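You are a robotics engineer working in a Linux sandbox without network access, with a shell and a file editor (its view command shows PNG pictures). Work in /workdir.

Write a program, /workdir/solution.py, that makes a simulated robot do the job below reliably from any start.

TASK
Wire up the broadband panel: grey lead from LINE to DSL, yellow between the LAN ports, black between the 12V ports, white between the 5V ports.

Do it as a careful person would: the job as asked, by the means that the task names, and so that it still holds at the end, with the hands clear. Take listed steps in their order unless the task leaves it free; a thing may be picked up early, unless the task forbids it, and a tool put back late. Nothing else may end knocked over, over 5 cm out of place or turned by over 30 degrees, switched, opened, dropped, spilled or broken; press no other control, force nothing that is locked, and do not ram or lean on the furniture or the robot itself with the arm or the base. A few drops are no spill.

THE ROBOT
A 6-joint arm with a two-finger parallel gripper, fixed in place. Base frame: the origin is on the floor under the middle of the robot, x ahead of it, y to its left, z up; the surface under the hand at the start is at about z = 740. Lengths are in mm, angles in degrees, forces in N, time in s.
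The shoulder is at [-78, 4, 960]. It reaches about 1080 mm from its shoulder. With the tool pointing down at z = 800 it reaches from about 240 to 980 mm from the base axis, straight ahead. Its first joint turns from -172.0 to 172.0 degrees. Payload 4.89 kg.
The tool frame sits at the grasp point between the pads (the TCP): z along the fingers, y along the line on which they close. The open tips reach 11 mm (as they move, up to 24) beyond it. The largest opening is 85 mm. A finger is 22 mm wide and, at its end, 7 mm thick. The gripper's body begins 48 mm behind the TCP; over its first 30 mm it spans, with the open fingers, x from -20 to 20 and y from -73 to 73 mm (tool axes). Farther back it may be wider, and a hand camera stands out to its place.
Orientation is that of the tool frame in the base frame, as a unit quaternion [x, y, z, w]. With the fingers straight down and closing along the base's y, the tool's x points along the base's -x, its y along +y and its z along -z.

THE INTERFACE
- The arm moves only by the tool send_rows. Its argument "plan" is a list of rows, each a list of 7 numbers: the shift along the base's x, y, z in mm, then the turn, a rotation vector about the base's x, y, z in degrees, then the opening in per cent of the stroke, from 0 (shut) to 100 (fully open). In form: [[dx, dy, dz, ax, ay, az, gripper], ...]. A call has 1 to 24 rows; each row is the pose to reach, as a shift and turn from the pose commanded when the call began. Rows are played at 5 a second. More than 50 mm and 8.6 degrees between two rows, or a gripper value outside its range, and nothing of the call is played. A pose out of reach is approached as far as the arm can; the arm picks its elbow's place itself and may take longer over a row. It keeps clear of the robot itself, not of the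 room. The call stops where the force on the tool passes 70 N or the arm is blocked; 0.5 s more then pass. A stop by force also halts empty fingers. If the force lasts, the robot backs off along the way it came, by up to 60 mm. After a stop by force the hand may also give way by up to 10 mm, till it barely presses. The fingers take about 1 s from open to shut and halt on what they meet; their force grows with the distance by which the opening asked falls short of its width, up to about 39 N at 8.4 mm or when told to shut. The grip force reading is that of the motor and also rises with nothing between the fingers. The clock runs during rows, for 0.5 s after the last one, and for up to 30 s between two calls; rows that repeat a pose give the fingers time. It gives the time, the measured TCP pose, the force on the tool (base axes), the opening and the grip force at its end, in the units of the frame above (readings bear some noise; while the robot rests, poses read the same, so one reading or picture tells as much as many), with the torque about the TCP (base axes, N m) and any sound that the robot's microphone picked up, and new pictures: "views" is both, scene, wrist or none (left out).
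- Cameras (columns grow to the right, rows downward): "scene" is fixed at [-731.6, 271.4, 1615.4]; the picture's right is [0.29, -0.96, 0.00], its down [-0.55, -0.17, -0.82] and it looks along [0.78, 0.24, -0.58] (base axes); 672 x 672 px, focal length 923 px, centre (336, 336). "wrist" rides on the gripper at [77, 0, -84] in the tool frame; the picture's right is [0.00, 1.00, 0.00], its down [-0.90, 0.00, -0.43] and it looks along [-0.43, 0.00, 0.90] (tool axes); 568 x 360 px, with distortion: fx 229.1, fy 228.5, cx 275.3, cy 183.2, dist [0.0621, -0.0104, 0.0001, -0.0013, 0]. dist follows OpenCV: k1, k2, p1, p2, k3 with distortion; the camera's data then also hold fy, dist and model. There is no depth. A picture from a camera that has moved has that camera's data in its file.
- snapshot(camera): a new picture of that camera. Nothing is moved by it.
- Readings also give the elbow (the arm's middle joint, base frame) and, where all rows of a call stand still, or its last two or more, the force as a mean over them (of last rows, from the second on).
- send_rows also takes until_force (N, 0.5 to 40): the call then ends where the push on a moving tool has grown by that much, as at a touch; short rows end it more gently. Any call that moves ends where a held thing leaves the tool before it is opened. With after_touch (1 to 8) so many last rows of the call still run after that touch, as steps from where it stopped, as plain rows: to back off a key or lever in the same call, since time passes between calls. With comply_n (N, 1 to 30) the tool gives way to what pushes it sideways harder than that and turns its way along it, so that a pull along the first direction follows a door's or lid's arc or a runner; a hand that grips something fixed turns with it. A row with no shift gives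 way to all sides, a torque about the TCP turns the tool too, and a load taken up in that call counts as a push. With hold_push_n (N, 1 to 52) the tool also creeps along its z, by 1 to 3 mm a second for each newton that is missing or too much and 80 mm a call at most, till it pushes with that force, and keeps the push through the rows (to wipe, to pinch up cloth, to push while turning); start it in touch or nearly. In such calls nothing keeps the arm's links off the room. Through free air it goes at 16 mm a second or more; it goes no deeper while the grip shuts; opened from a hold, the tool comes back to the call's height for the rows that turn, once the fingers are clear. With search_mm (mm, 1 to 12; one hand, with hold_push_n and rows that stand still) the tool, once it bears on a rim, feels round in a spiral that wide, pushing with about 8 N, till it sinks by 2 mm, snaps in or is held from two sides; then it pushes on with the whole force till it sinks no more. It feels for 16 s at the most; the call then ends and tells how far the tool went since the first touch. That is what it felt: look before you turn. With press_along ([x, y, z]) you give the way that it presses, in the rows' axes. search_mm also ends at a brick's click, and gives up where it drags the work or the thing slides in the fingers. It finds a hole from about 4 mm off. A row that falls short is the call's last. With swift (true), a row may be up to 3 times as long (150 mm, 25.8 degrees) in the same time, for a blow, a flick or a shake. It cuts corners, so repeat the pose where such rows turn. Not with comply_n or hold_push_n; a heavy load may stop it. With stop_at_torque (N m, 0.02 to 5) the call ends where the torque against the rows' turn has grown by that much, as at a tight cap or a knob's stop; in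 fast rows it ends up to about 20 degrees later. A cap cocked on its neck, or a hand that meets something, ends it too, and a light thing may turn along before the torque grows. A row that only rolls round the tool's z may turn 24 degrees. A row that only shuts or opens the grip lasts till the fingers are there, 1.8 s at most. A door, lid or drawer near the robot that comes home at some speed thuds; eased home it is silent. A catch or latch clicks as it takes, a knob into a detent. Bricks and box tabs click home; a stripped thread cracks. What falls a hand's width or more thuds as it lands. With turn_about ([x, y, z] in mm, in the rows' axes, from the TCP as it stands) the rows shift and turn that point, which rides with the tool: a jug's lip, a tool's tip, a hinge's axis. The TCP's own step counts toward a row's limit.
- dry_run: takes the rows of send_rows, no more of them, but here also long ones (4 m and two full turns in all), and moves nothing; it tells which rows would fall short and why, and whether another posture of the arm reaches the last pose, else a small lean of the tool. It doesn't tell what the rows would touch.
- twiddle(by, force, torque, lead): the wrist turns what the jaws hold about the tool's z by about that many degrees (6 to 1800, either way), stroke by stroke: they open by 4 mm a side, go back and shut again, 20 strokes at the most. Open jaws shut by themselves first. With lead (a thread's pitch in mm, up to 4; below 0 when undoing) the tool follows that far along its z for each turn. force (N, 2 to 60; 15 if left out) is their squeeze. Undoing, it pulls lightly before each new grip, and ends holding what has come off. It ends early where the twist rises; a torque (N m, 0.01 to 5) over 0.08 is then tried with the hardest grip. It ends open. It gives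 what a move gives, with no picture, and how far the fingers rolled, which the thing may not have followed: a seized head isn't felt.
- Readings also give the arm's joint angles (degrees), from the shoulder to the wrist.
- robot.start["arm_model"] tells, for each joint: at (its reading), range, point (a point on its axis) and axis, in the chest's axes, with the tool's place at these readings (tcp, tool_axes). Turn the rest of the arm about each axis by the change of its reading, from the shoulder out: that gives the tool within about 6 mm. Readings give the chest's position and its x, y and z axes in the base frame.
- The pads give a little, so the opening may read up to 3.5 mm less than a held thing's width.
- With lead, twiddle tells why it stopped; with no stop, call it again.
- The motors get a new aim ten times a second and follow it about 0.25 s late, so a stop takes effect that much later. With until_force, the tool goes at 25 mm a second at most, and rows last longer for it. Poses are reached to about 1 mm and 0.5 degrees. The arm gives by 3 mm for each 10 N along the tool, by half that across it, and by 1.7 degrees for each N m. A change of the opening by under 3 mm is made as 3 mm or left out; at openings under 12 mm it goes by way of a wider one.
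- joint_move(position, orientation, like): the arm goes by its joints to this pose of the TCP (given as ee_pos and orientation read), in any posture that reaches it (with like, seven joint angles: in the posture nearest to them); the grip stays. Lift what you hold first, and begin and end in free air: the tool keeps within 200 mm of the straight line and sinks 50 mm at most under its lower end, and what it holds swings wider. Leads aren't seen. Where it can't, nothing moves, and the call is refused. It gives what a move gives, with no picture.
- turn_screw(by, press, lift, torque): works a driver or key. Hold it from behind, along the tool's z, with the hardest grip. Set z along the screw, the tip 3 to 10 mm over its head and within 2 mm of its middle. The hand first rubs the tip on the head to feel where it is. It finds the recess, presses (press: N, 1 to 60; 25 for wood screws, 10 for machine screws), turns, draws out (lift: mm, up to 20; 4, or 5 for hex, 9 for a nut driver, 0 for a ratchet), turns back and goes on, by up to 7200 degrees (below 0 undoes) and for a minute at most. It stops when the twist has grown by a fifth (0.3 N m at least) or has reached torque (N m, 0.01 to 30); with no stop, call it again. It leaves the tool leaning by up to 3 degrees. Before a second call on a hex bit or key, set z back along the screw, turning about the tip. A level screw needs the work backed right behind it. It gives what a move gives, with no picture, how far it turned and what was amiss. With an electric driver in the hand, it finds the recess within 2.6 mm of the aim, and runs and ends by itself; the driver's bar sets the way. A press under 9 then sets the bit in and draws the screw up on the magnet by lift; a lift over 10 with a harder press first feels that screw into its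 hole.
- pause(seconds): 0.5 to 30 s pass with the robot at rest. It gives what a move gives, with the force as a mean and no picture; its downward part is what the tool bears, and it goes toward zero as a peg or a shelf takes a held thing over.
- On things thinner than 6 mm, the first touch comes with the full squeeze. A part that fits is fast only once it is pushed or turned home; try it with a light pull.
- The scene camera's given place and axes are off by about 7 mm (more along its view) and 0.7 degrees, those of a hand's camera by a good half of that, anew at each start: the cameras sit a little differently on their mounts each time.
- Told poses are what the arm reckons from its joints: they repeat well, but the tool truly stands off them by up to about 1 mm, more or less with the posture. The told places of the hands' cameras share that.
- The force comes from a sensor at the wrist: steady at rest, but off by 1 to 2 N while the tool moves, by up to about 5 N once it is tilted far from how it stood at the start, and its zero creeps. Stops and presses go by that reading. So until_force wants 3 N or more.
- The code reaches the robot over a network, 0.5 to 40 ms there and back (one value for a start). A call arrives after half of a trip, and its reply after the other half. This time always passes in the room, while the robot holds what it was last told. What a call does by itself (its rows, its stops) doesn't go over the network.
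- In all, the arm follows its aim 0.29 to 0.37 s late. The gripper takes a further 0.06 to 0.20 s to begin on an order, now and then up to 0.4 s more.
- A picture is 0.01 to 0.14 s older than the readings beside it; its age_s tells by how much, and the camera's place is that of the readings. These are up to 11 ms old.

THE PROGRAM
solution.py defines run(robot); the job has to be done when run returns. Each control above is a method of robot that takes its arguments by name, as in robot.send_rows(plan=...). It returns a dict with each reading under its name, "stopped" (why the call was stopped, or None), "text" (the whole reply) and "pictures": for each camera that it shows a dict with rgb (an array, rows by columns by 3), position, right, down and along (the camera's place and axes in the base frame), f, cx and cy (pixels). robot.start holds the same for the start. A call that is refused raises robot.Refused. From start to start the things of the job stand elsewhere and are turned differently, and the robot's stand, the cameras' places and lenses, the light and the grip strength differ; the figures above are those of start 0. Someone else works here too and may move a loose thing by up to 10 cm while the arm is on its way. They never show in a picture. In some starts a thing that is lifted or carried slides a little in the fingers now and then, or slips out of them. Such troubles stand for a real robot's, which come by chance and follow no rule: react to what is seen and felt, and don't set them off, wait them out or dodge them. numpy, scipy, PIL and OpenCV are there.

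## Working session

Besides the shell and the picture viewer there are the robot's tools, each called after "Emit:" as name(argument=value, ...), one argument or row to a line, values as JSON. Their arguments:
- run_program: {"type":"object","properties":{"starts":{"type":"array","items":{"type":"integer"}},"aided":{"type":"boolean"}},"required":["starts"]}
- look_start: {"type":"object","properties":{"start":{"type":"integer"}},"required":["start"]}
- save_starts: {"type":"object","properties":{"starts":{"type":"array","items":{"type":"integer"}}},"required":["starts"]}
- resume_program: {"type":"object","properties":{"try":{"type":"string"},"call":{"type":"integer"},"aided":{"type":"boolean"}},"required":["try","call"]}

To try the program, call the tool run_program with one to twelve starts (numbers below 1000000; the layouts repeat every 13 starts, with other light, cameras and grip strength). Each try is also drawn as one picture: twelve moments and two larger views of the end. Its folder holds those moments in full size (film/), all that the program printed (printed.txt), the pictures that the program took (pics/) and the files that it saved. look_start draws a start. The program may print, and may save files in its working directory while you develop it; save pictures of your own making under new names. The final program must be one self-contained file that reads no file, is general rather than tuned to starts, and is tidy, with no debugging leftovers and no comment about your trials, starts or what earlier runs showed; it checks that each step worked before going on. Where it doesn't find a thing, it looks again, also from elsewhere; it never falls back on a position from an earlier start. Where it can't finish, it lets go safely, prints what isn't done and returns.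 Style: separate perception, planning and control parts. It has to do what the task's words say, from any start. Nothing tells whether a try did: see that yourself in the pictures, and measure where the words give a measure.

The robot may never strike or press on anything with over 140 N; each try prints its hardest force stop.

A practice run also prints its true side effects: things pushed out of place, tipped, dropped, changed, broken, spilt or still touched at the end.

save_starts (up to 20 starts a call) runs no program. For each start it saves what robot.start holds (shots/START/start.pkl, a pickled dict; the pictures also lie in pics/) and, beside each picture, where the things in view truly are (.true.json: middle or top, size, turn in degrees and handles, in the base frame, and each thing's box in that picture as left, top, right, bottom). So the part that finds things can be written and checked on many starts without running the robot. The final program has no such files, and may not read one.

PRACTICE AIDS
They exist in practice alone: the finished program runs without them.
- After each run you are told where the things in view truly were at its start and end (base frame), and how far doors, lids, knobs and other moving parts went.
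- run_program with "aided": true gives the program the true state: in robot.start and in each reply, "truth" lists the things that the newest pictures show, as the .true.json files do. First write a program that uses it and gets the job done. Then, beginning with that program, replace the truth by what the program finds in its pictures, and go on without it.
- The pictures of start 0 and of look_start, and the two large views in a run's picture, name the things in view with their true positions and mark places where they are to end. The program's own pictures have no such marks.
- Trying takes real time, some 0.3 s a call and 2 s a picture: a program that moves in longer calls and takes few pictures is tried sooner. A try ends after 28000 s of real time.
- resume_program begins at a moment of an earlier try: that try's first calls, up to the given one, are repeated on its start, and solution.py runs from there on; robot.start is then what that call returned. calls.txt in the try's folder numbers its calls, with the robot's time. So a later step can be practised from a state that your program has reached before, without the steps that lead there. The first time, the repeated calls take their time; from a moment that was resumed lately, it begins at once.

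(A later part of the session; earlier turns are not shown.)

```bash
            options.append((cost + 15 * ramp(sweep, 50, 15), path[1:], heading))
    for cost, path, heading in sorted(options, key=lambda option: option[0])[:25]:
        fronts = [point + turn(heading)[:, 0] * BODY_LENGTH / 2 for point in path]
        down = grasp.holding(fronts[-1], heading)
        if reach.allows(down) and gap(down, WIDE, room.hard) > 8 and reach.confirms([grasp.approach, down]):
            return fronts, heading, cost
    return None


def distance_to(points, start, end):
    """The least distance between any of these points and a stretch."""
    way = np.subtract(end, start)
    shares = np.clip((points - start) @ way / (way @ way + 1e-6), 0, 1)
    return np.linalg.norm(points - start - shares[:, None] * way, axis=1).min()


def rake_pose(x, y, z):
    """The pose that has the lowest edge of the shut fingers at this point."""
    return Pose(np.zeros(3), 0.0, 40.0).placing([PAD_HALF_WIDTH, 0, finger_reach(0)], (x, y, z))


def rake_options(lead, scene, room, target):
    """Places where the shut fingers can reach behind a lead's cord to draw it out, with their costs."""
    points = scene.cord_points(lead)
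    for y in np.arange(-380, 330, 10):
        strip = points[abs(points[:, 1] - y) < 12, 0]
        if len(strip) < 8 or strip.max() < -200:
            continue
        cord = np.percentile(strip, 90)
        x = next((x for x in np.arange(cord + 14, cord - 8, -2) if gap(rake_pose(x, y, 0), 0, room.hard) > 3), None)
        if x is not None and min(gap(rake_pose(x - back, y, 0), 0, room.hard) for back in range(20, 160, 20)) > 3:
            off = abs(np.hypot(*(target.tail[:2] - (cord, y))) - 90) / 30 if target else (-cord) / 30
            yield np.array([x, y]), off + 0.5 * max(0.0, cord + 5 - x) + 4 * (gap(rake_pose(x - 40, y, 0), 0, room.loops) < 0)


@dataclass(frozen=True, eq=False)
class Step:
    """Something to do next: "plug in", "shift" or "rake", at a place on the table."""
    action: str
    place: np.ndarray
    cost: float
    grasp: Grasp = None
    port: Port = None


class Planner:
    """Chooses the next step for a scene."""

    def __init__(self, scene, seated, reach, tried):
        self.scene, self.seated, self.reach, self.tried = scene, seated, reach, tried
        self.room = Room(seated, scene.clutter)

    def anchor(self, lead):
        return next((port for port in lead.ports if port in self.seated), None)

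    def loose(self, lead):
        return self.scene.plugs_of(lead, sum(port not in self.seated for port in lead.ports))

    def grasp(self, plug, exact, views=None):
        """The best grasp for a plug; with views, these are close ones and the plug's pose is exact."""
        surroundings = Surroundings(self.scene.views + (views or []), plug, 1.0 if views else 2.5)
        anchor = self.anchor(plug.lead)
        return plan_grasp(plug, surroundings, self.room, self.reach, exact, -sense_of(plug.lead, anchor) if anchor else 0)

    def step(self, action, place, cost, **details):
        """A step, made dearer by each earlier one of its kind at this place."""
        repeats = sum(action == step.action and np.linalg.norm(place[:2] - step.place[:2]) < 20 for step in self.tried)
        return Step(action, place, cost + 7 * repeats, **details)

    def plugging(self, lead):
        plugs = self.loose(lead)
        ports = [port for port in lead.ports if port not in self.seated][:1 if lead is GREY else 2]
        for plug in plugs:
            grasp = self.grasp(plug, True)
            other = next((other for other in plugs if other is not plug), None)
            for port in ports if grasp else ():
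                cost = grasp.cost + order_cost(plug, other, port) + 20 * max(0.0, 0.78 - plug.score)
                if port.kind == plug.kind or len(ports) == 1:
                    yield self.step("plug in", plug.middle, cost, grasp=grasp, port=port)

    def freeing(self, lead, extra):
        """Steps that bring a lead to a better place."""
        plugs = self.loose(lead)
        for plug in plugs:
            grasp = self.grasp(plug, False)
            laying = grasp and plan_laying(grasp, self.scene, self.room, self.reach, self.anchor(lead))
            if laying:
                yield self.step("shift", plug.middle, extra + 0.7 * grasp.cost + 0.25 * laying[2], grasp=grasp)
        target = max(plugs, key=lambda plug: plug.middle[0], default=None)
        for place, cost in rake_options(lead, self.scene, self.room, target):
            yield self.step("rake", place, extra + 6 + cost + 10 * (place[0] < -80))

    def lies_near(self, lead, plugs):
        points = self.scene.cord_points(lead)
        return len(points) and any(np.linalg.norm(points - plug.middle, axis=1).min() < 28 for plug in plugs)

    def in_the_way(self, lead):
        """Whether the yellow lead, once it hangs, might trap this one."""
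        points = [plug.middle for plug in self.loose(lead)]
        return self.anchor(lead) is None and (len(points) < 2 or any(under_loop(point) for point in [*points, np.mean(points, axis=0)]))

    def tidying(self, leads):
        return min((step for lead in leads if self.in_the_way(lead) for step in self.freeing(lead, 0.0)),
                   key=lambda step: step.cost, default=None)

    def connecting(self, lead):
        steps = list(self.plugging(lead))
        if all(step.cost > 7 for step in steps):
            steps += self.freeing(lead, 7.0)
            for other in LEADS:
                if other is not lead and self.anchor(other) is None and self.lies_near(other, self.loose(lead)):
                    steps += self.freeing(other, 10.0)
        return min(steps, key=lambda step: step.cost, default=None)


E
cat > src/f_control.py <<'E'
# ----------------------------------------------------------------------------------------------
# Control
# ----------------------------------------------------------------------------------------------

class Setback(Exception):
    """A step didn't work; another look may show how to go on."""


class Arm:
    """The robot, with poses given in a frame of choice."""
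    STROKE = 85.0

    def __init__(self, robot):
        self.robot, self.reading = robot, robot.start
        self.frame = Frame(np.zeros(3), np.eye(3))
        self.opening = self.STROKE
        self.clicks = 0
        joints, (x, y, _) = self.reading["joint angles"], self.reading["ee_pos"]
        self.wrist_range = robot.start["arm_model"]["range"][-1]
        self.wrist_zero = wrap(bearing((0, 0), -self.base_tool.axes[:, 0]) - joints[0] + joints[-1])
        self.arm_offset = np.hypot(x, y) * np.sin(np.arctan2(y, x) - np.radians(joints[0]))

    @property
    def base_tool(self):
        return Frame(np.array(self.reading["ee_pos"], float), Rotation.from_quat(self.reading["orientation"]).as_matrix())

    @property
    def frame_heading(self):
        return bearing((0, 0), self.frame.axes[:, 0])

    @property
    def pose(self):
        """The measured pose; its heading is counted through the wrist's turn."""
        tool, joints = self.base_tool, self.reading["joint angles"]
        heading, roll, lean = Rotation.from_matrix(self.frame.axes.T @ tool.axes * [-1, 1, -1]).as_euler("ZXY", degrees=True)
        rough = self.wrist_zero + joints[0] - joints[-1] - self.frame_heading
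        return Pose(self.frame.inward(tool.origin), rough + wrap(heading - rough), -lean, roll)

    @property
    def force(self):
        return np.array(self.reading.get("mean force", self.reading["force"])) @ self.frame.axes

    @property
    def width(self):
        return self.reading["width"]

    def allows(self, pose):
        """Whether the wrist can turn that far, by a quick estimate."""
        x, y, _ = self.frame.outward(pose.frame.outward([0, 0, -240]))
        shoulder = np.degrees(np.arctan2(y, x) - np.arcsin(np.clip(self.arm_offset / np.hypot(x, y), -1, 1)))
        return self.wrist_range[0] + 7 < self.wrist_zero + shoulder - pose.heading - self.frame_heading < self.wrist_range[1] - 7

    def confirms(self, poses):
        """Whether the robot finds these poses in reach, one after the other."""
        return "fall short" not in self.robot.dry_run(plan=self.rows(along([self.pose, *poses], 400, 60)))["text"]

    def rows(self, poses):
        tool = self.base_tool
        return [[*map(float, self.frame.outward(pose.point) - tool.origin),
                 *map(float, Rotation.from_matrix(self.frame.axes @ pose.frame.axes @ tool.axes.T).as_rotvec(degrees=True)),
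                 100 * self.opening / self.STROKE] for pose in poses]

    def send(self, rows, **options):
        """Play rows; True if nothing stopped them."""
        self.reading = self.robot.send_rows(plan=rows, **options)
        self.clicks += any(line.startswith("heard") and ("snap" in line or "click" in line) for line in self.reading["text"].splitlines())
        return not self.reading["stopped"]

    def follow(self, waypoints, stride=45.0, **options):
        """Go through these poses; True if nothing stopped the arm."""
        poses = along([self.pose, *waypoints], stride, 7.5)
        for first in range(0, len(poses), 21):
            if not self.send(self.rows(poses[first:first + 21] + poses[-1:] * (first + 21 >= len(poses))), **options):
                return False
        return True

    def go(self, *waypoints, **options):
        if not self.follow(waypoints, **options):
            raise Setback(f"the arm was stopped ({self.reading['stopped']})")

    def nudge(self, shift, **options):
        """Shift the aim, whatever load the tool is under."""
        return self.send([[*map(float, self.frame.axes @ shift), 0, 0, 0, 100 * self.opening / self.STROKE]] * 2, **options)

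    def set_opening(self, opening):
        if opening != self.opening:
            self.opening = opening
            self.nudge(np.zeros(3))

    def picture(self, camera="wrist"):
        return Camera(self.robot.snapshot(camera=camera)["pictures"][camera])


def push_home(arm, grasp, port):
    """Plug the held plug in, from before the port; True once it has clicked home."""
    length, ahead = port.kind.tip[0], np.array([1.0, 0.0, 0.0])
    front = grasp.pose.frame.inward(grasp.plug.point) * [1, 0, 1]
    ready = grasp.holding((-length - 5, port.y, PORT_HEIGHT), 0.0)

    def depth():
        return arm.pose.frame.outward(front)[0] + length

    def push():
        return rest - arm.force[0]

    def unload():
        for _ in range(4):
            if push() > 3:
                arm.nudge(-ahead * push() / 4.0)

    def press():
        """Go on in short steps, till the plug has clicked and bears on its seat, or stays on the rim, or jams."""
        while arm.width > port.kind.width - 3 and gap(arm.pose, port.kind.width, np.array(PANEL_SOLIDS)) > 0.3:
            if push() > (22 if arm.clicks > clicks else 50 if depth() > 2.5 else 12) or not arm.nudge(ahead * 2.2):
                return

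    for search in (4.0, 8.0):
        arm.go(ready, stride=12)
        arm.go(ready)
        rest, clicks = arm.force[0], arm.clicks
        arm.nudge(ahead * 3.5)
        press()
        if arm.clicks == clicks and depth() < length - 1:
            unload()
            arm.send(arm.rows([arm.pose] * 3), hold_push_n=18, search_mm=search, press_along=[*map(float, arm.frame.axes @ ahead)])
            press()
        unload()
        if arm.clicks > clicks:
            return True
        arm.nudge(-ahead * (max(depth(), 0.0) + 5))
        if arm.width < port.kind.width - 3:
            break
    return False


class Job:
    """The work, step by step: look, choose a step, do it."""
    SURVEY = ((-265, -170), (-120, -290), (-120, -10), (-120, 265), (-265, 130))
    WIDER_SURVEY = ((-330, 260), (-360, 0), (-200, -380), (-30, -360), (-200, -100), (-200, 120))

    def __init__(self, robot):
        self.robot, self.arm = robot, Arm(robot)
        self.mount, self.room = np.zeros(6), Room()
        self.seated, self.tried = set(), []
        self.held = None

    def work(self):
        self.calibrate(self.find_panel())
        for _ in range(3):
            for lead in LEADS:
                self.connect(lead)
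            self.inspect()
            if len(self.seated) == len(PORTS):
                break

    # Looking

    def find_panel(self):
        """The panel's rough place; if the first pictures don't show it, the arm swings round for others."""
        arm, cameras = self.arm, [Camera(picture) for picture in self.robot.start["pictures"].values()]
        start = arm.pose
        for swing in (-35, 35, -75, 75, -115, 115, None):
            place = locate_panel(cameras, TABLE_HEIGHT)
            if place is not None:
                return place
            if swing is not None and abs(bearing((0, 0), start.point) + swing) < 150:
                self.swing_to(Pose(turn(swing) @ start.point, bearing((0, 0), start.point) + swing))
                cameras = [arm.picture("scene"), arm.picture()]
        raise Setback("the panel was not found")

    def swing_to(self, goal):
        """Go to a pose on an arc round the robot's base."""
        arm = self.arm
        poses = arm.pose.way_to(goal, 60, 10)
        (x0, y0, _), (x1, y1, _) = arm.frame.outward([arm.pose.point, goal.point])
        for index, share in enumerate(np.linspace(0, 1, len(poses) + 1)[1:]):
            radius = np.hypot(x0, y0) * (1 - share) + np.hypot(x1, y1) * share
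            angle = np.arctan2(y0, x0) * (1 - share) + np.arctan2(y1, x1) * share
            flat = arm.frame.inward([radius * np.cos(angle), radius * np.sin(angle), 0])
            poses[index] = replace(poses[index], point=np.r_[flat[:2], poses[index].point[2]])
        arm.go(*poses)

    def calibrate(self, place):
        """Measure where the camera sits on the hand and where the ports are."""
        arm = self.arm
        arm.frame = panel_frame(*place)
        self.swing_to(Pose(np.array([-290, 20, arm.pose.point[2]])))
        arm.go(Pose(np.array([-290, 20, 140])))
        fingers = []
        for opening in (WIDE, Arm.STROKE):
            arm.set_opening(opening)
            arm.nudge(np.zeros(3))
            fingers.append(FingerEdges(arm.picture().within(arm.base_tool), arm.width))
        calibration = Calibration(place, fingers)

        def pictures(views):
            cameras = []
            for *point, heading, tilt in views:
                arm.go(Pose(np.array(point, float), heading, tilt))
                cameras.append(arm.picture())
            return cameras

        for views in (((-135, -140, 125, 35, 25), (-125, 20, 135, 0, -5), (-135, 170, 125, -35, 25)),
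                      ((-140, 120, 110, 0, 25), (-140, 0, 110, 0, 25), (-140, -120, 110, 0, 25))):
            calibration.refine(pictures(views), (30, 8, 4))
            if len(calibration.confirmed()) >= 5:
                break
        else:
            raise Setback("the ports were not found")
        arm.frame = calibration.frame
        calibration.refine(pictures([(-60, y, 96, 0, 20) for y in (215, 130, 20, -75, -190)]), (5, 3))
        arm.frame, self.mount = calibration.frame, calibration.mount

    def travel(self, goal):
        self.arm.go(*self.room.route(self.arm.pose, goal, self.arm.opening)[1:])

    def view_from(self, pose):
        arm = self.arm
        self.travel(pose)
        return View(arm.picture().mounted(self.mount).within(arm.frame), arm.pose.frame, arm.width)

    def survey(self, places, views=()):
        """Look over the table and return a planner for what lies there."""
        self.room = Room(self.seated, self.room.clutter)
        self.arm.set_opening(WIDE)
        poses = [pose for pose in (Pose(np.array([x, y, 215.0])) for x, y in places) if self.arm.confirms([pose])]
        if poses and np.linalg.norm(poses[-1].point - self.arm.pose.point) < np.linalg.norm(poses[0].point - self.arm.pose.point):
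            poses.reverse()
        scene = Scene([*views, *(self.view_from(pose) for pose in poses)],
                      [lead for lead in LEADS if not self.seated >= set(lead.ports)])
        planner = Planner(scene, self.seated, self.arm, self.tried)
        self.room = planner.room
        return planner

    def inspect(self):
        """Look at the ports from above, and note those whose plugs aren't home."""
        self.room = Room(self.seated, self.room.clutter)
        for lead in LEADS:
            for port in lead.ports:
                view = self.view_from(Pose(np.array([10.0, port.y, 240.0])))
                print(port.name, seating(view, lead, port))

    # Acting

    def connect(self, lead):
        """Do one step after another till both of a lead's plugs are in."""
        tidyings = 0
        for _ in range(16):
            if self.seated >= set(lead.ports):
                return
            try:
                planner = self.survey(self.SURVEY)
                if not planner.loose(lead):
                    planner = self.survey(self.WIDER_SURVEY, planner.scene.views)
                step = None
                if lead is YELLOW and planner.anchor(lead) is None and tidyings < 7:
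                    step = planner.tidying((BLACK, WHITE))
                    tidyings += 1
                step = step or planner.connecting(lead)
                if step is None:
                    raise Setback(f"no way to get at the {lead.colour} lead")
                self.tried.append(step)
                self.do(step, planner)
            except Setback as setback:
                print(f"{lead.colour} lead: {setback}")
                self.let_go()

    def do(self, step, planner):
        if step.action == "rake":
            return self.rake(*step.place)
        grasp = self.look_closely(step.grasp, planner)
        anchor = planner.anchor(grasp.plug.lead)
        laying = plan_laying(grasp, planner.scene, self.room, self.arm, anchor)
        if not (grasp.exact or laying):
            raise Setback("there is no room to lay the plug")
        grasp = self.pick(grasp)
        if not (grasp.exact and self.plug_in(grasp, step.port)):
            self.lay(grasp, *(laying or ([grasp.plug.point], grasp.heading))[:2])

    def look_closely(self, rough, planner):
        """The grasp for a plug, planned anew from close pictures."""
        views = [self.view_from(pose) for pose in plan_looks(rough, self.room, self.arm)]
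        plug = measure_plug(views, rough.plug)
        if plug is None or plug.lead is not rough.plug.lead or np.linalg.norm(plug.middle - rough.plug.middle) > 15:
            raise Setback("the plug is not where it was seen")
        exact = planner.grasp(plug, True, views) if rough.exact else None
        loose = planner.grasp(plug, False, views) if exact is None or exact.cost > 7 else None
        grasp = loose if loose and (exact is None or loose.cost + 5 < exact.cost) else exact
        if grasp is None:
            raise Setback("there is no room for the fingers")
        return grasp

    def pick(self, grasp):
        """Take a plug and lift it; returns the grasp as it came about."""
        arm = self.arm
        arm.set_opening(grasp.opening)
        self.travel(grasp.approach)
        arm.go(grasp.pose.backed(18), stride=25)
        if not arm.follow([grasp.pose], stride=4, until_force=6):
            arm.nudge(UP * 0.8)
        if arm.pose.point[2] > grasp.pose.point[2] + 5:
            raise Setback("the fingers met something")
        arm.set_opening(0.0)
        arm.nudge(np.zeros(3))
        plug = grasp.plug
        if abs(arm.width - plug.kind.width) > 1.3:
            raise Setback(f"the fingers closed to {arm.width} mm")
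        self.held = replace(grasp, pose=arm.pose)
        self.carry(self.held.pose.backed(25), grasp.approach.shifted(arm.pose.point - grasp.pose.point))
        return self.held

    def carry(self, *waypoints):
        arm = self.arm
        arrived = arm.follow(waypoints, stride=20, until_force=12)
        if arm.width < self.held.plug.kind.width - 3:
            self.held = None
            raise Setback("the plug slipped out of the fingers")
        if not arrived:
            raise Setback(f"the lead was caught ({arm.reading['stopped']})")

    def plug_in(self, grasp, port):
        lead = grasp.plug.lead
        if port.kind != grasp.plug.kind:
            port = next((port for port in lead.ports if port.kind == grasp.plug.kind and port not in self.seated), None)
        if port is None:
            return False
        before = grasp.holding((-45, port.y, CLEAR_HEIGHT), 0.0)
        self.carry(*self.room.route(self.arm.pose, before, port.kind.width)[1:])
        if not push_home(self.arm, grasp, port):
            self.carry(before)
            return False
        self.seated.add(port)
        self.let_go()
        return True

    def lay(self, grasp, fronts, heading):
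        arm = self.arm
        for front in fronts:
            self.carry(*self.room.route(arm.pose, grasp.holding((*front[:2], CLEAR_HEIGHT), heading), WIDE)[1:])
        down = grasp.holding(fronts[-1], heading)
        self.carry(down.shifted(20 * UP))
        arm.follow([down.shifted(UP)], stride=4, until_force=5)
        self.let_go()

    def let_go(self):
        """Open the fingers and draw them back."""
        arm = self.arm
        self.held = None
        arm.set_opening(WIDE)
        pose = arm.pose
        arm.follow([pose.backed(max(0.0, CLEAR_HEIGHT + 40 - pose.point[2]) / np.cos(np.radians(pose.tilt)))], stride=20)

    def rake(self, x, y):
        """Reach behind a cord with the shut fingers and draw it away from the panel."""
        arm = self.arm
        self.travel(rake_pose(x - 55, y, CLEAR_HEIGHT))
        arm.set_opening(0.0)
        arm.go(rake_pose(x - 12, y, 17), stride=15)
        arm.go(rake_pose(x, y, 16), stride=4, until_force=8)
        if not arm.follow([rake_pose(x, y, -1)], stride=3, until_force=4):
            arm.nudge(UP * 0.8)
        arm.follow([arm.pose.shifted([-135, 0, 0])], stride=10, until_force=12)
        arm.go(arm.pose.shifted([0, 0, CLEAR_HEIGHT]))


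def run(robot):
    job = Job(robot)
    try:
        job.work()
    except (Setback, robot.Refused) as trouble:
        print(f"Stopped: {trouble}")
        job.let_go()
    missing = [port.name for port in PORTS if port not in job.seated]
    print("Not plugged in: " + ", ".join(missing) if missing else "All four leads are plugged in.")
E
cat > hooks.py <<'E'


# ---- development hooks ----
import pickle, time, sys, os, traceback
np.set_printoptions(precision=1,suppress=True,linewidth=220)
exec(open('/workdir/dev/load.py').read().split("KINDS=")[1].join(["KINDS=",""]))
DEV=dict(truth=None,views=[],calls=0)
def _wrap(obj,name,before=None,after=None):
    f=getattr(obj,name) if not isinstance(obj,dict) else obj[name]
    def g(*a,**k):
        if before: before(*a,**k)
        r=f(*a,**k)
        if after: after(r,*a,**k)
        return r
    if isinstance(obj,dict): obj[name]=g
    else: setattr(obj,name,g)
def T(): return 't%d c%d'%(DEV['job'].arm.reading['time_s'],DEV['calls'])
def pl(p): return '%s%d(%.0f,%.0f,%.1f|%.0f,%.0f,%.0f s%.2f)'%(p.lead.colour[0],p.kind.tip[0],*p.middle,p.heading,p.pitch,p.roll,p.score)
def truth(): return truthplugs(DEV['truth'],DEV['job'].arm.frame)
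def perr(p):
    t=min(truth(),key=lambda t:np.linalg.norm(t.middle-p.middle),default=None)
    return '' if t is None else ' err%s%s'%(np.r_[t.frame.axes.T@(p.middle-t.middle),wrap(p.heading-t.heading),p.pitch-t.pitch],'' if t.kind==p.kind else ' KIND!')
class Spy:
    def __init__(s,r): s.r=r; s.start=r.start; s.Refused=r.Refused
    def __getattr__(s,n):
        def f(**k):
            r=getattr(s.r,n)(**k); DEV['calls']+=1
            if n=='snapshot':
                DEV['truth']=r.get('truth'); DEV['pic']=r['pictures'][k['camera']]
            if n=='send_rows':
                h=[l for l in r['text'].splitlines() if l.startswith('heard')]
                if r['stopped'] or 'search_mm' in k or (h and 'log' not in DEV): print('   !',T(),str(r['stopped'])[:150],h,r['force'],r['width'])
                if 'log' in DEV:
                    a=DEV['job'].arm; a.reading=r; q=a.pose.frame.outward(DEV['front'])
                    DEV['log'].append('%s%.1f:%.0f%s'%('S(%.1f,%.1f)'%(q[1]-DEV['port'].y,q[2]-PORT_HEIGHT) if 'search_mm' in k else '',q[0],-a.force[0],'*' if h else ''))
            return r
        return f
def _init(r,job,robot): DEV['job']=job
_wrap(Job,'__init__',after=_init)
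def _view(v,job,pose):
    DEV['views'].append(dict(pic=DEV['pic'],tool=(job.arm.pose.frame.origin,job.arm.pose.frame.axes),width=job.arm.width,truth=DEV['truth'],call=DEV['calls'])); v.index=len(DEV['views'])-1
_wrap(Job,'view_from',after=_view)
_wrap(Job,'calibrate',after=lambda r,job,p:print(T(),'panel',job.arm.frame.origin,round(job.arm.frame_heading,2),job.mount,'coarse',p))
_wrap(Job,'survey',after=lambda P,job,*a:print(T(),'survey v%d'%P.scene.views[0].index,' '.join(pl(p) for p in P.scene.plugs)))
_wrap(Job,'do',before=lambda job,s,P:print(T(),'STEP',s.action,s.place,'%.1f'%s.cost,s.grasp and s.grasp.plug.lead.colour,s.port and s.port.name))
_wrap(globals(),'measure_plug',after=lambda p,V,e:print('   close v%s'%[v.index for v in V],p and pl(p)+perr(p)))
def _pick(g,job,g0):
    print('   pick',T(),'exact' if g.exact else 'rough','back'*g.backward,'cost %.1f h%.0f tilt %.0f open %.0f w %.1f dz %.1f'%(g.cost,g.pose.heading,g.pose.tilt,g.opening,job.arm.width,g.pose.point[2]-g0.pose.point[2]),g.pose.frame.inward(g.plug.point))
_wrap(Job,'pick',after=_pick)
_wrap(Job,'lay',before=lambda job,g,f,h:print('   lay',np.array(f)[:,:2].tolist().__repr__() if 0 else np.array(f)[:,:2].ravel(),round(h)))
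def _push0(arm,g,port):
    if DEV['job'].robot.start.get('truth') is not None:
        DEV['job'].robot.snapshot(camera='wrist'); p=replace(g.plug,point=arm.pose.frame.outward(g.pose.frame.inward(g.plug.point)*[1,0,1]),heading=0,pitch=0,roll=0)
        print('   inhand',perr(p))
    DEV.update(log=[],front=g.pose.frame.inward(g.plug.point)*[1,0,1],port=port)
_wrap(globals(),'push_home',before=_push0,after=lambda r,arm,g,port:print('   push',port.name,r,' '.join(DEV.pop('log')[2:])))
_run=run
def run(robot):
    t0=time.process_time()
    try: _run(Spy(robot))
    finally:
        j=DEV['job']; pickle.dump(dict(views=DEV['views'],frame=(j.arm.frame.origin,j.arm.frame.axes),mount=j.mount),open('views.pkl','wb')); print(T(),'cpu %.0f'%(time.process_time()-t0))
E
cat > build.sh <<'E'
#!/bin/sh
cd /workdir/dev
cat src/[a-y]_*.py > ../solution.py
[ "$1" = dev ] && cat hooks.py >> ../solution.py
python -c "import ast;ast.parse(open('/workdir/solution.py').read())" && wc -l ../solution.py
E
chmod +x build.sh; ./build.sh dev
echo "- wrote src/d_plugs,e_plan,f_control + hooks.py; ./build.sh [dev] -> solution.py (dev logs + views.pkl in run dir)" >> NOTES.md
cat > t_p.py <<'E'
import os; os.environ['OPENBLAS_NUM_THREADS']='1'
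exec(open('/workdir/dev/load.py').read())
import time
class Reach:
    allows=lambda s,p:-150<p.heading<195
    confirms=lambda s,p:True
def show(s): return s and '%s %s %.1f %s %s'%(s.action,s.place.round(),s.cost,s.grasp and s.grasp.plug.colour,s.port and s.port.name)
for i in RUNS:
    V=[v for v in load5(i) if v.tag=='over']; S=Scene(V,LEADS); t0=time.time()
    P=Planner(S,set(),Reach(),[]); a=P.connecting(GREY); t1=time.time(); b=P.tidying((BLACK,WHITE))
    print(i,show(a),'|',show(b),b and b.grasp and plan_laying(b.grasp,S,P.room,Reach(),None),'%.1f %.1f'%(t1-t0,time.time()-t1))
E
python t_p.py
```

```text
1610 ../solution.py
0 plug in [-212.   36.    6.] 5.3 grey LINE | shift [-125.  -35.    8.] 6.4 white None ([array([-335.92,  -22.32,    6.5 ]), array([-335.92,  122.69,    6.5 ])], np.float64(115.0), np.float64(19.17595504650553)) 0.2 1.2
1 plug in [-229.  152.    6.] 1.3 grey LINE | shift [-91. -43.   7.] 5.7 white None ([array([-335.92,  -97.31,    6.5 ])], np.float64(115.0), np.float64(17.696788406549587)) 0.1 1.4
2 plug in [-204.    3.    7.] 5.6 grey LINE | rake [-52. -90.] 6.0 None None None 0.2 0.9
3 plug in [-195.  145.    6.] 1.8 grey LINE | shift [-91. -25.   6.] 4.8 white None ([array([-313.92,  -12.13,    6.5 ]), array([-313.92,  100.69,    6.5 ])], np.float64(115.0), np.float64(18.603845316610975)) 0.1 1.0
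4 plug in [-194.   81.    6.] 7.0 grey LINE | rake [-46.  40.] 6.1 None None None 1.1 1.0
5 rake [ -24. -210.] 16.8 None None | shift [ -78. -118.    6.] 5.8 black None ([array([-335.92, -130.23,    6.5 ]), array([-335.92, -232.69,    6.5 ])], np.float64(-115.0), np.float64(19.038104227022906)) 1.2 1.0
6 plug in [-242.  -62.    7.] 3.2 grey LINE | shift [-71.  90.   6.] 5.8 black None ([array([-335.92,  102.55,    6.5 ]), array([-335.92,  166.69,    6.5 ])], np.float64(115.0), np.float64(17.88380388218256)) 0.1 1.3
7 plug in [-135.  -23.    6.] 3.6 grey LINE | shift [-68.  81.   8.] 2.8 black None ([array([-335.92,   93.62,    6.5 ]), array([-335.92,  144.69,    6.5 ])], np.float64(115.0), np.float64(8.439970360364885)) 0.2 1.3
8 plug in [-241.   23.    7.] 5.0 grey LINE | shift [-107. -236.    6.] 4.7 white None ([array([-313.92, -232.69,    6.5 ])], np.float64(-115.0), np.float64(15.988003107206255)) 0.2 1.4
9 shift [-124.   44.    6.] 12.9 grey None | rake [-23. 110.] 8.2 None None None 2.1 0.8
10 plug in [-252.  158.    6.] 1.6 grey LINE | shift [-105. -127.    8.] 4.7 white None ([array([-291.92, -114.36,    6.5 ]), array([-291.92,  -31.31,    6.5 ])], np.float64(115.0), np.float64(16.332433097045133)) 0.1 1.1
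12 plug in [-135.    4.    6.] 2.4 grey LINE | shift [ -90. -307.    7.] 3.8 white None ([array([-313.92, -319.5 ,    6.5 ]), array([-313.92, -276.69,    6.5 ])], np.float64(-115.0), np.float64(13.960476596147366)) 0.2 1.3
```

```bash
cd /workdir; ls; ls dev dev/src; wc -l dev/src/* dev/hooks.py
```

```text
dev
pics
runs
shots
solution.py
start0
dev:
__pycache__
ba.pkl
build.sh
cal.pkl
common.py
e1.py
e2.py
e3.py
e4.py
geo.py
hooks.py
load.py
mont.py
src
t_ba.py
t_c.py
t_d.py
t_d2.py
t_fing.py
t_h.py
t_joint.py
t_joint2.py
t_p.py
t_panel.py
t_s.py

dev/src:
a_model.py
b_view.py
c_panel.py
d_plugs.py
e_plan.py
f_control.py
  223 dev/src/a_model.py
  140 dev/src/b_view.py
  188 dev/src/c_panel.py
  308 dev/src/d_plugs.py
  315 dev/src/e_plan.py
  374 dev/src/f_control.py
   62 dev/hooks.py
 1610 total
```

```bash
cd /workdir; cat dev/src/a_model.py dev/src/b_view.py
```

```text
"""Wire up the broadband panel: grey, yellow, black and white lead, in this order.

Lengths are in mm, angles in degrees and forces in N. Once the panel is found, all geometry is
in the panel frame: the origin is on the table under the middle of the boxes' fronts, x points
into the panel, y to the left and z up.
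"""
import copy
import itertools
from dataclasses import dataclass, replace
from functools import cached_property, lru_cache

import cv2
import numpy as np
from scipy.optimize import least_squares
from scipy.spatial.transform import Rotation

# ----------------------------------------------------------------------------------------------
# The shapes of the things
# ----------------------------------------------------------------------------------------------

TABLE_HEIGHT = 740.0
PORT_HEIGHT = 62.3
BOX_BOTTOM, BOX_DEPTH = 32.0, 42.0
BODY_LENGTH, BODY_HEIGHT, BODY_RADIUS = 28.0, 13.0, 2.7
TAIL_END = 38.0
PAD_HALF_WIDTH = 11.0


@dataclass(frozen=True)
class Kind:
    """A kind of plug: the width of its body and the length, width and height of its tip."""
    width: float
    tip: tuple
    round: bool = False
    contacts: bool = False


PHONE = Kind(14.0, (11.0, 10.0, 6.0), contacts=True)
NETWORK = Kind(16.0, (13.0, 12.0, 8.0), contacts=True)
BARREL = Kind(14.0, (10.0, 5.5, 5.5), round=True)
USB = Kind(16.0, (9.0, 11.4, 3.0))
MICRO = Kind(14.0, (6.0, 6.8, 1.8))


@dataclass(frozen=True)
class Port:
    """A socket: its place along the panel, its opening, and whether it has a bright rim."""
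    name: str
    y: float
    kind: Kind
    hole: tuple
    rim: bool


@dataclass(frozen=True, eq=False)
class Lead:
    """A lead: its colour, its look and range of brightness in pictures, the length of its cord, and
    its two ports, the left one first."""
    colour: str
    look: str
    lightness: tuple
    cord: float
    ports: tuple

    @property
    def kinds(self):
        return tuple(dict.fromkeys(port.kind for port in self.ports))


LEADS = GREY, YELLOW, BLACK, WHITE = (
    Lead("grey", "pale", (0.82, 1.23), 190.0,
         (Port("LINE", 238.0, PHONE, (10.6, 7.6), False), Port("DSL", 158.0, PHONE, (10.6, 7.6), True))),
    Lead("yellow", "yellow", (0.5, 3.0), 420.0,
         (Port("router LAN", 96.0, NETWORK, (12.7, 9.2), True), Port("receiver LAN", -238.0, NETWORK, (12.7, 9.2), True))),
    Lead("black", "black", (0.0, 0.7), 190.0,
         (Port("router 12V", 34.0, BARREL, (6.3, 6.3), True), Port("power unit 12V", -37.0, BARREL, (6.3, 6.3), False))),
    Lead("white", "pale", (1.23, 3.0), 190.0,
         (Port("power unit 5V", -93.0, USB, (12.8, 5.3), False), Port("receiver 5V", -166.0, MICRO, (8.6, 3.2), True))),
)
PORTS = tuple(port for lead in LEADS for port in lead.ports)

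# The boxes on the board: left edge, right edge, top, and how they look.
BOXES = ((271.0, 203.0, 116.0, "pale"), (190.0, 3.0, 166.0, "dark"),
         (-12.0, -117.0, 131.0, "pale"), (-132.0, -272.0, 140.0, "blue"))
PANEL_SOLIDS = tuple(((0.0, right, BOX_BOTTOM), (BOX_DEPTH, left, top)) for left, right, top, _ in BOXES) + (
    ((BOX_DEPTH, -292.0, 0.0), (BOX_DEPTH + 14.0, 292.0, 205.0)),
    ((BOX_DEPTH, -292.0, 0.0), (BOX_DEPTH + 90.0, 292.0, 14.0)))


def finger_reach(opening):
    """How far the finger tips reach beyond the TCP."""
    return float(np.interp(opening, (0, 14, 30, 45, 60, 85), (24.5, 24.4, 23.7, 22.0, 19.0, 11.0)))


def hand_solids(opening):
    """The hand and the wrist as boxes (low corner, high corner) in the tool frame; the fingers come first."""
    half, tip = opening / 2, finger_reach(opening)
    knuckle = 63.0 + opening / 8
    finger = [(11, half, half + 7.5, tip - 38, tip),
              (9, half, half + 13, tip - 22, tip - 6),
              (13, half, half + 19, tip - 42, tip - 22),
              (19, max(half - 12, 0), half + 32, tip - 56, tip - 42),
              (20, 0, (half + 32 + knuckle) / 2, -52, tip - 56),
              (20, 0, knuckle, -96, -52)]
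    solids = [((-x, min(s * a, s * b), low), (x, max(s * a, s * b), high))
              for x, a, b, low, high in finger for s in (-1, 1)]
    return solids + [((-30, -40, -100), (30, 40, -70)), ((-39, -39, -150), (39, 39, -100)),
                     ((-46, -46, -295), (46, 46, -150)), ((40, -20, -135), (106, 20, -76))]


# ----------------------------------------------------------------------------------------------
# Geometry
# ----------------------------------------------------------------------------------------------

UP = np.array([0.0, 0.0, 1.0])


def turn(heading=0.0, pitch=0.0, roll=0.0):
    """The axes of a thing whose x points at this heading, raised by pitch and rolled about itself."""
    (a, b, c), (p, q, r) = (wave(np.radians([heading, pitch, roll])) for wave in (np.cos, np.sin))
    return (np.array([[a, -p, 0], [p, a, 0], [0, 0, 1]]) @ np.array([[b, 0, -q], [0, 1, 0], [q, 0, b]])
            @ np.array([[1, 0, 0], [0, c, -r], [0, r, c]]))


def wrap(angle):
    return (angle + 180.0) % 360.0 - 180.0


def corners(low, high):
    return np.array(list(itertools.product(*zip(low, high))), float)


def ramp(value, low, high):
    """0 at low, 1 at high, linear in between."""
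    return np.clip((value - low) / (high - low), 0.0, 1.0)


@dataclass(frozen=True, eq=False)
class Frame:
    """A frame within another one: its origin, and its axes as columns."""
    origin: np.ndarray
    axes: np.ndarray

    def outward(self, points):
        return np.asarray(points, float) @ self.axes.T + self.origin

    def inward(self, points):
        return (np.asarray(points, float) - self.origin) @ self.axes


@dataclass(frozen=True, eq=False)
class Pose:
    """A pose of the tool. The fingers point down, leaning by tilt toward the heading, with the
    camera behind them; roll leans them about the heading."""
    point: np.ndarray
    heading: float = 0.0
    tilt: float = 0.0
    roll: float = 0.0

    @cached_property
    def frame(self):
        axes = turn(self.heading, 0.0, self.roll) @ turn(0.0, self.tilt) @ np.diag([-1.0, 1.0, -1.0])
        return Frame(np.asarray(self.point, float), axes)

    def shifted(self, shift):
        return replace(self, point=self.frame.origin + shift)

    def backed(self, distance):
        """Drawn back along the fingers."""
        return self.shifted(-distance * self.frame.axes[:, 2])

    def placing(self, tool_point, where):
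        """This attitude, placed so that a point given in the tool frame comes to lie at where."""
        return replace(self, point=np.asarray(where, float) - self.frame.axes @ tool_point)

    def way_to(self, other, stride, angle):
        """The poses on the straight way to another one, at most this far and this angle apart."""
        start, end = (np.r_[pose.point, pose.heading, pose.tilt, pose.roll] for pose in (self, other))
        count = max(np.linalg.norm((end - start)[:3]) / stride, np.linalg.norm((end - start)[3:]) / angle, 1)
        return [Pose(row[:3], *row[3:]) for row in np.linspace(start, end, int(np.ceil(count)) + 1)[1:]]


def along(waypoints, stride, angle):
    """The poses on the way through these waypoints, without the first one."""
    return [pose for start, end in zip(waypoints, waypoints[1:]) for pose in start.way_to(end, stride, angle)]


@dataclass(frozen=True, eq=False)
class Plug:
    """A plug as seen: the middle of its body's front face, and the way it points."""
    lead: Lead
    kind: Kind
    point: np.ndarray
    heading: float
    pitch: float = 0.0
    roll: float = 0.0
    score: float = 0.0

    @cached_property
    def frame(self):
        return Frame(np.asarray(self.point, float), turn(self.heading, self.pitch, self.roll))

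    @property
    def middle(self):
        return self.frame.outward([-BODY_LENGTH / 2, 0, 0])

    @property
    def tail(self):
        return self.frame.outward([-TAIL_END, 0, 0])

    def solids(self, margin=0.0):
        """Its body, tip and tail as boxes in its own frame."""
        length, width, height = self.kind.tip
        boxes = ((-BODY_LENGTH, 0, self.kind.width, BODY_HEIGHT), (0, length, width, height), (-TAIL_END, 0, 8, 8))
        return [(np.array([rear, -wide / 2, -high / 2]) - margin, np.array([front, wide / 2, high / 2]) + margin)
                for rear, front, wide, high in boxes]

    def changed(self, step):
        """Shifted by step[:3] along its own axes, and turned about its middle by step[3:6]."""
        turned = replace(self, heading=self.heading + step[3], pitch=self.pitch + step[4], roll=self.roll + step[5])
        return replace(turned, point=self.middle + self.frame.axes @ step[:3] + turned.frame.axes[:, 0] * BODY_LENGTH / 2)


# ----------------------------------------------------------------------------------------------
# Perception: pictures
# ----------------------------------------------------------------------------------------------

def sample(image, pixels):
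    """The image's values at these pixel places, interpolated."""
    flat = np.asarray(pixels, np.float32).reshape(-1, 2)
    padded = np.concatenate([flat, np.zeros((-len(flat) % 1024, 2), np.float32)]).reshape(-1, 1024, 2)
    values = cv2.remap(image, padded, None, cv2.INTER_LINEAR, borderMode=cv2.BORDER_REPLICATE)
    return values.reshape((-1,) + image.shape[2:])[:len(flat)].reshape(np.shape(pixels)[:-1] + image.shape[2:])


def blur(image, sigma):
    return cv2.GaussianBlur(image.astype(np.float32), (0, 0), sigma)


def grow(mask, radius):
    disc = cv2.getStructuringElement(cv2.MORPH_ELLIPSE, (2 * radius + 1, 2 * radius + 1))
    return cv2.dilate(mask.astype(np.uint8), disc) > 0


class Camera:
    """A picture with its camera's place, axes (as rows: right, down, along) and lens."""

    def __init__(self, picture):
        self.rgb = np.ascontiguousarray(picture["rgb"])
        self.centre = np.array(picture["position"], float)
        u, _, vt = np.linalg.svd(np.array([picture["right"], picture["down"], picture["along"]], float))
        self.axes = u @ vt
        self.lens = np.array([[picture["f"], 0, picture["cx"]], [0, picture.get("fy", picture["f"]), picture["cy"]], [0, 0, 1.0]])
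        self.dist = np.array(picture.get("dist", np.zeros(5)), float)

    def posed(self, centre, axes):
        other = copy.copy(self)
        other.centre, other.axes = centre, axes
        return other

    def mounted(self, mount):
        """Corrected by the mount's error: a shift along and a turn about the camera's own axes."""
        return self.posed(self.centre + mount[:3] @ self.axes,
                          Rotation.from_rotvec(mount[3:], degrees=True).as_matrix() @ self.axes)

    def within(self, frame):
        return self.posed(frame.inward(self.centre), self.axes @ frame.axes)

    def project(self, points):
        local = (np.asarray(points, float) - self.centre) @ self.axes.T
        depth = np.maximum(local[..., 2], 1e-3)
        x, y = local[..., 0] / depth, local[..., 1] / depth
        k1, k2, p1, p2, k3 = self.dist
        r2 = np.minimum(x * x + y * y, 3.0)
        radial = 1 + r2 * (k1 + r2 * (k2 + r2 * k3))
        u = x * radial + 2 * p1 * x * y + p2 * (r2 + 2 * x * x)
        v = y * radial + 2 * p2 * x * y + p1 * (r2 + 2 * y * y)
        return np.stack([u * self.lens[0, 0] + self.lens[0, 2], v * self.lens[1, 1] + self.lens[1, 2]], -1)

    def shows(self, pixels, margin=0):
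        size = np.array(self.rgb.shape[1::-1]) - 1
        return ((pixels >= margin) & (pixels <= size - margin)).all(-1)

    def rays(self, pixels):
        flat = cv2.undistortPoints(np.asarray(pixels, float).reshape(-1, 1, 2), self.lens, self.dist).reshape(-1, 2)
        rays = np.c_[flat, np.ones(len(flat))] @ self.axes
        return rays / np.linalg.norm(rays, axis=1, keepdims=True)

    def meets(self, pixels, height):
        """Where these pixels' rays come down to a height; far off if they don't."""
        rays = self.rays(pixels)
        return self.centre + rays * ((height - self.centre[2]) / np.minimum(rays[:, 2:], -1e-3))

    def outline(self, solids, frame=None):
        """The pixels that these boxes cover."""
        mask = np.zeros(self.rgb.shape[:2], np.uint8)
        for low, high in solids:
            points = np.array(list(itertools.product(*np.linspace(low, high, 5).T)))
            points = points if frame is None else frame.outward(points)
            points = points[(points - self.centre) @ self.axes[2] > 8.0]
            if len(points) > 2:
                hull = cv2.convexHull(np.rint(self.project(points).clip(-3000, 3000) * 8).astype(np.int32))
                cv2.fillConvexPoly(mask, hull, 1, shift=3)
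        return mask > 0


class View:
    """A wrist picture in the panel frame, with its colours told apart from the table's."""

    def __init__(self, camera, tool, opening):
        self.camera = camera
        self.clear = ~grow(camera.outline(hand_solids(opening)[:-2], tool) | camera.outline(PANEL_SOLIDS), 2)

    @cached_property
    def table(self):
        """The colour that the bare table has at each pixel."""
        rgb = self.camera.rgb.astype(np.float32) + 8.0
        soft = np.log(blur(rgb, 1.0))
        warm = self.clear & (soft[..., 0] - soft[..., 2] > 0.3) & (soft[..., 1] > 4.2)
        relative = soft - np.median(soft[warm if warm.sum() > 500 else self.clear], axis=0)
        red, green, blue = np.moveaxis(relative, -1, 0)
        table = (abs(blue - 1.8 * green) < 0.2 + 0.3 * abs(green)) & (green - red < 0.085) & (green > -1.5)
        weight = (self.clear & ~grow(~table, 2)).astype(np.float32)[..., None]
        total, count = 0.0, 1e-9
        for sigma, share in ((5, 1.0), (14, 0.3), (60, 0.01)):
            total = total + share * blur(rgb * weight, sigma)
            count = count + share * blur(weight, sigma)[..., None]
        return np.maximum(total / count, 8.0)

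    @cached_property
    def lightness(self):
        """Each pixel's brightness over that of the table as a whole."""
        local = self.table[..., 1]
        return blur((self.camera.rgb[..., 1] + 8.0) / (local ** 0.15 * np.median(local[self.clear]) ** 0.85), 0.6)

    @cached_property
    def looks(self):
        """How much each pixel has each lead's look, and any look but the table's, from 0 to 1."""
        red, green, blue = np.moveaxis(blur((self.camera.rgb + 8.0) / self.table, 0.6), -1, 0)
        cool = ramp((blue - red) / (blue + red), 0.05, 0.22)
        looks = {"black": np.maximum(ramp(red, 0.72, 0.42), cool * ramp(self.lightness, 0.4, 0.3)),
                 "yellow": ramp(np.minimum(green ** 1.5, green) - blue, 0.1, 0.4),
                 "pale": cool * ramp(self.lightness, 0.35, 0.55)}
        return {**looks, "any": np.max([*looks.values(), cool], axis=0)}

    def read(self, image, points, hidden=None):
        """The image's values at these points; NaN where the hand, the panel or a given mask hides them."""
        pixels = self.camera.project(points)
        clear = self.clear if hidden is None else self.clear & ~hidden
        seen = self.camera.shows(pixels, 1) & (sample(clear.view(np.uint8), pixels) > 0)
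        return np.where(seen, sample(image.astype(np.float32, copy=False), pixels), np.nan)


def agreed(readings, quorum=1):
    """The least of several views' readings, and 0 where too few of the views have one."""
    known = np.isfinite(readings)
    return np.where(known.sum(axis=0) >= quorum, np.where(known, readings, 1.0).min(axis=0), 0.0)


def grid(xs, ys, zs):
    return np.stack(np.meshgrid(xs, ys, zs, indexing="ij"), -1).astype(float)
```

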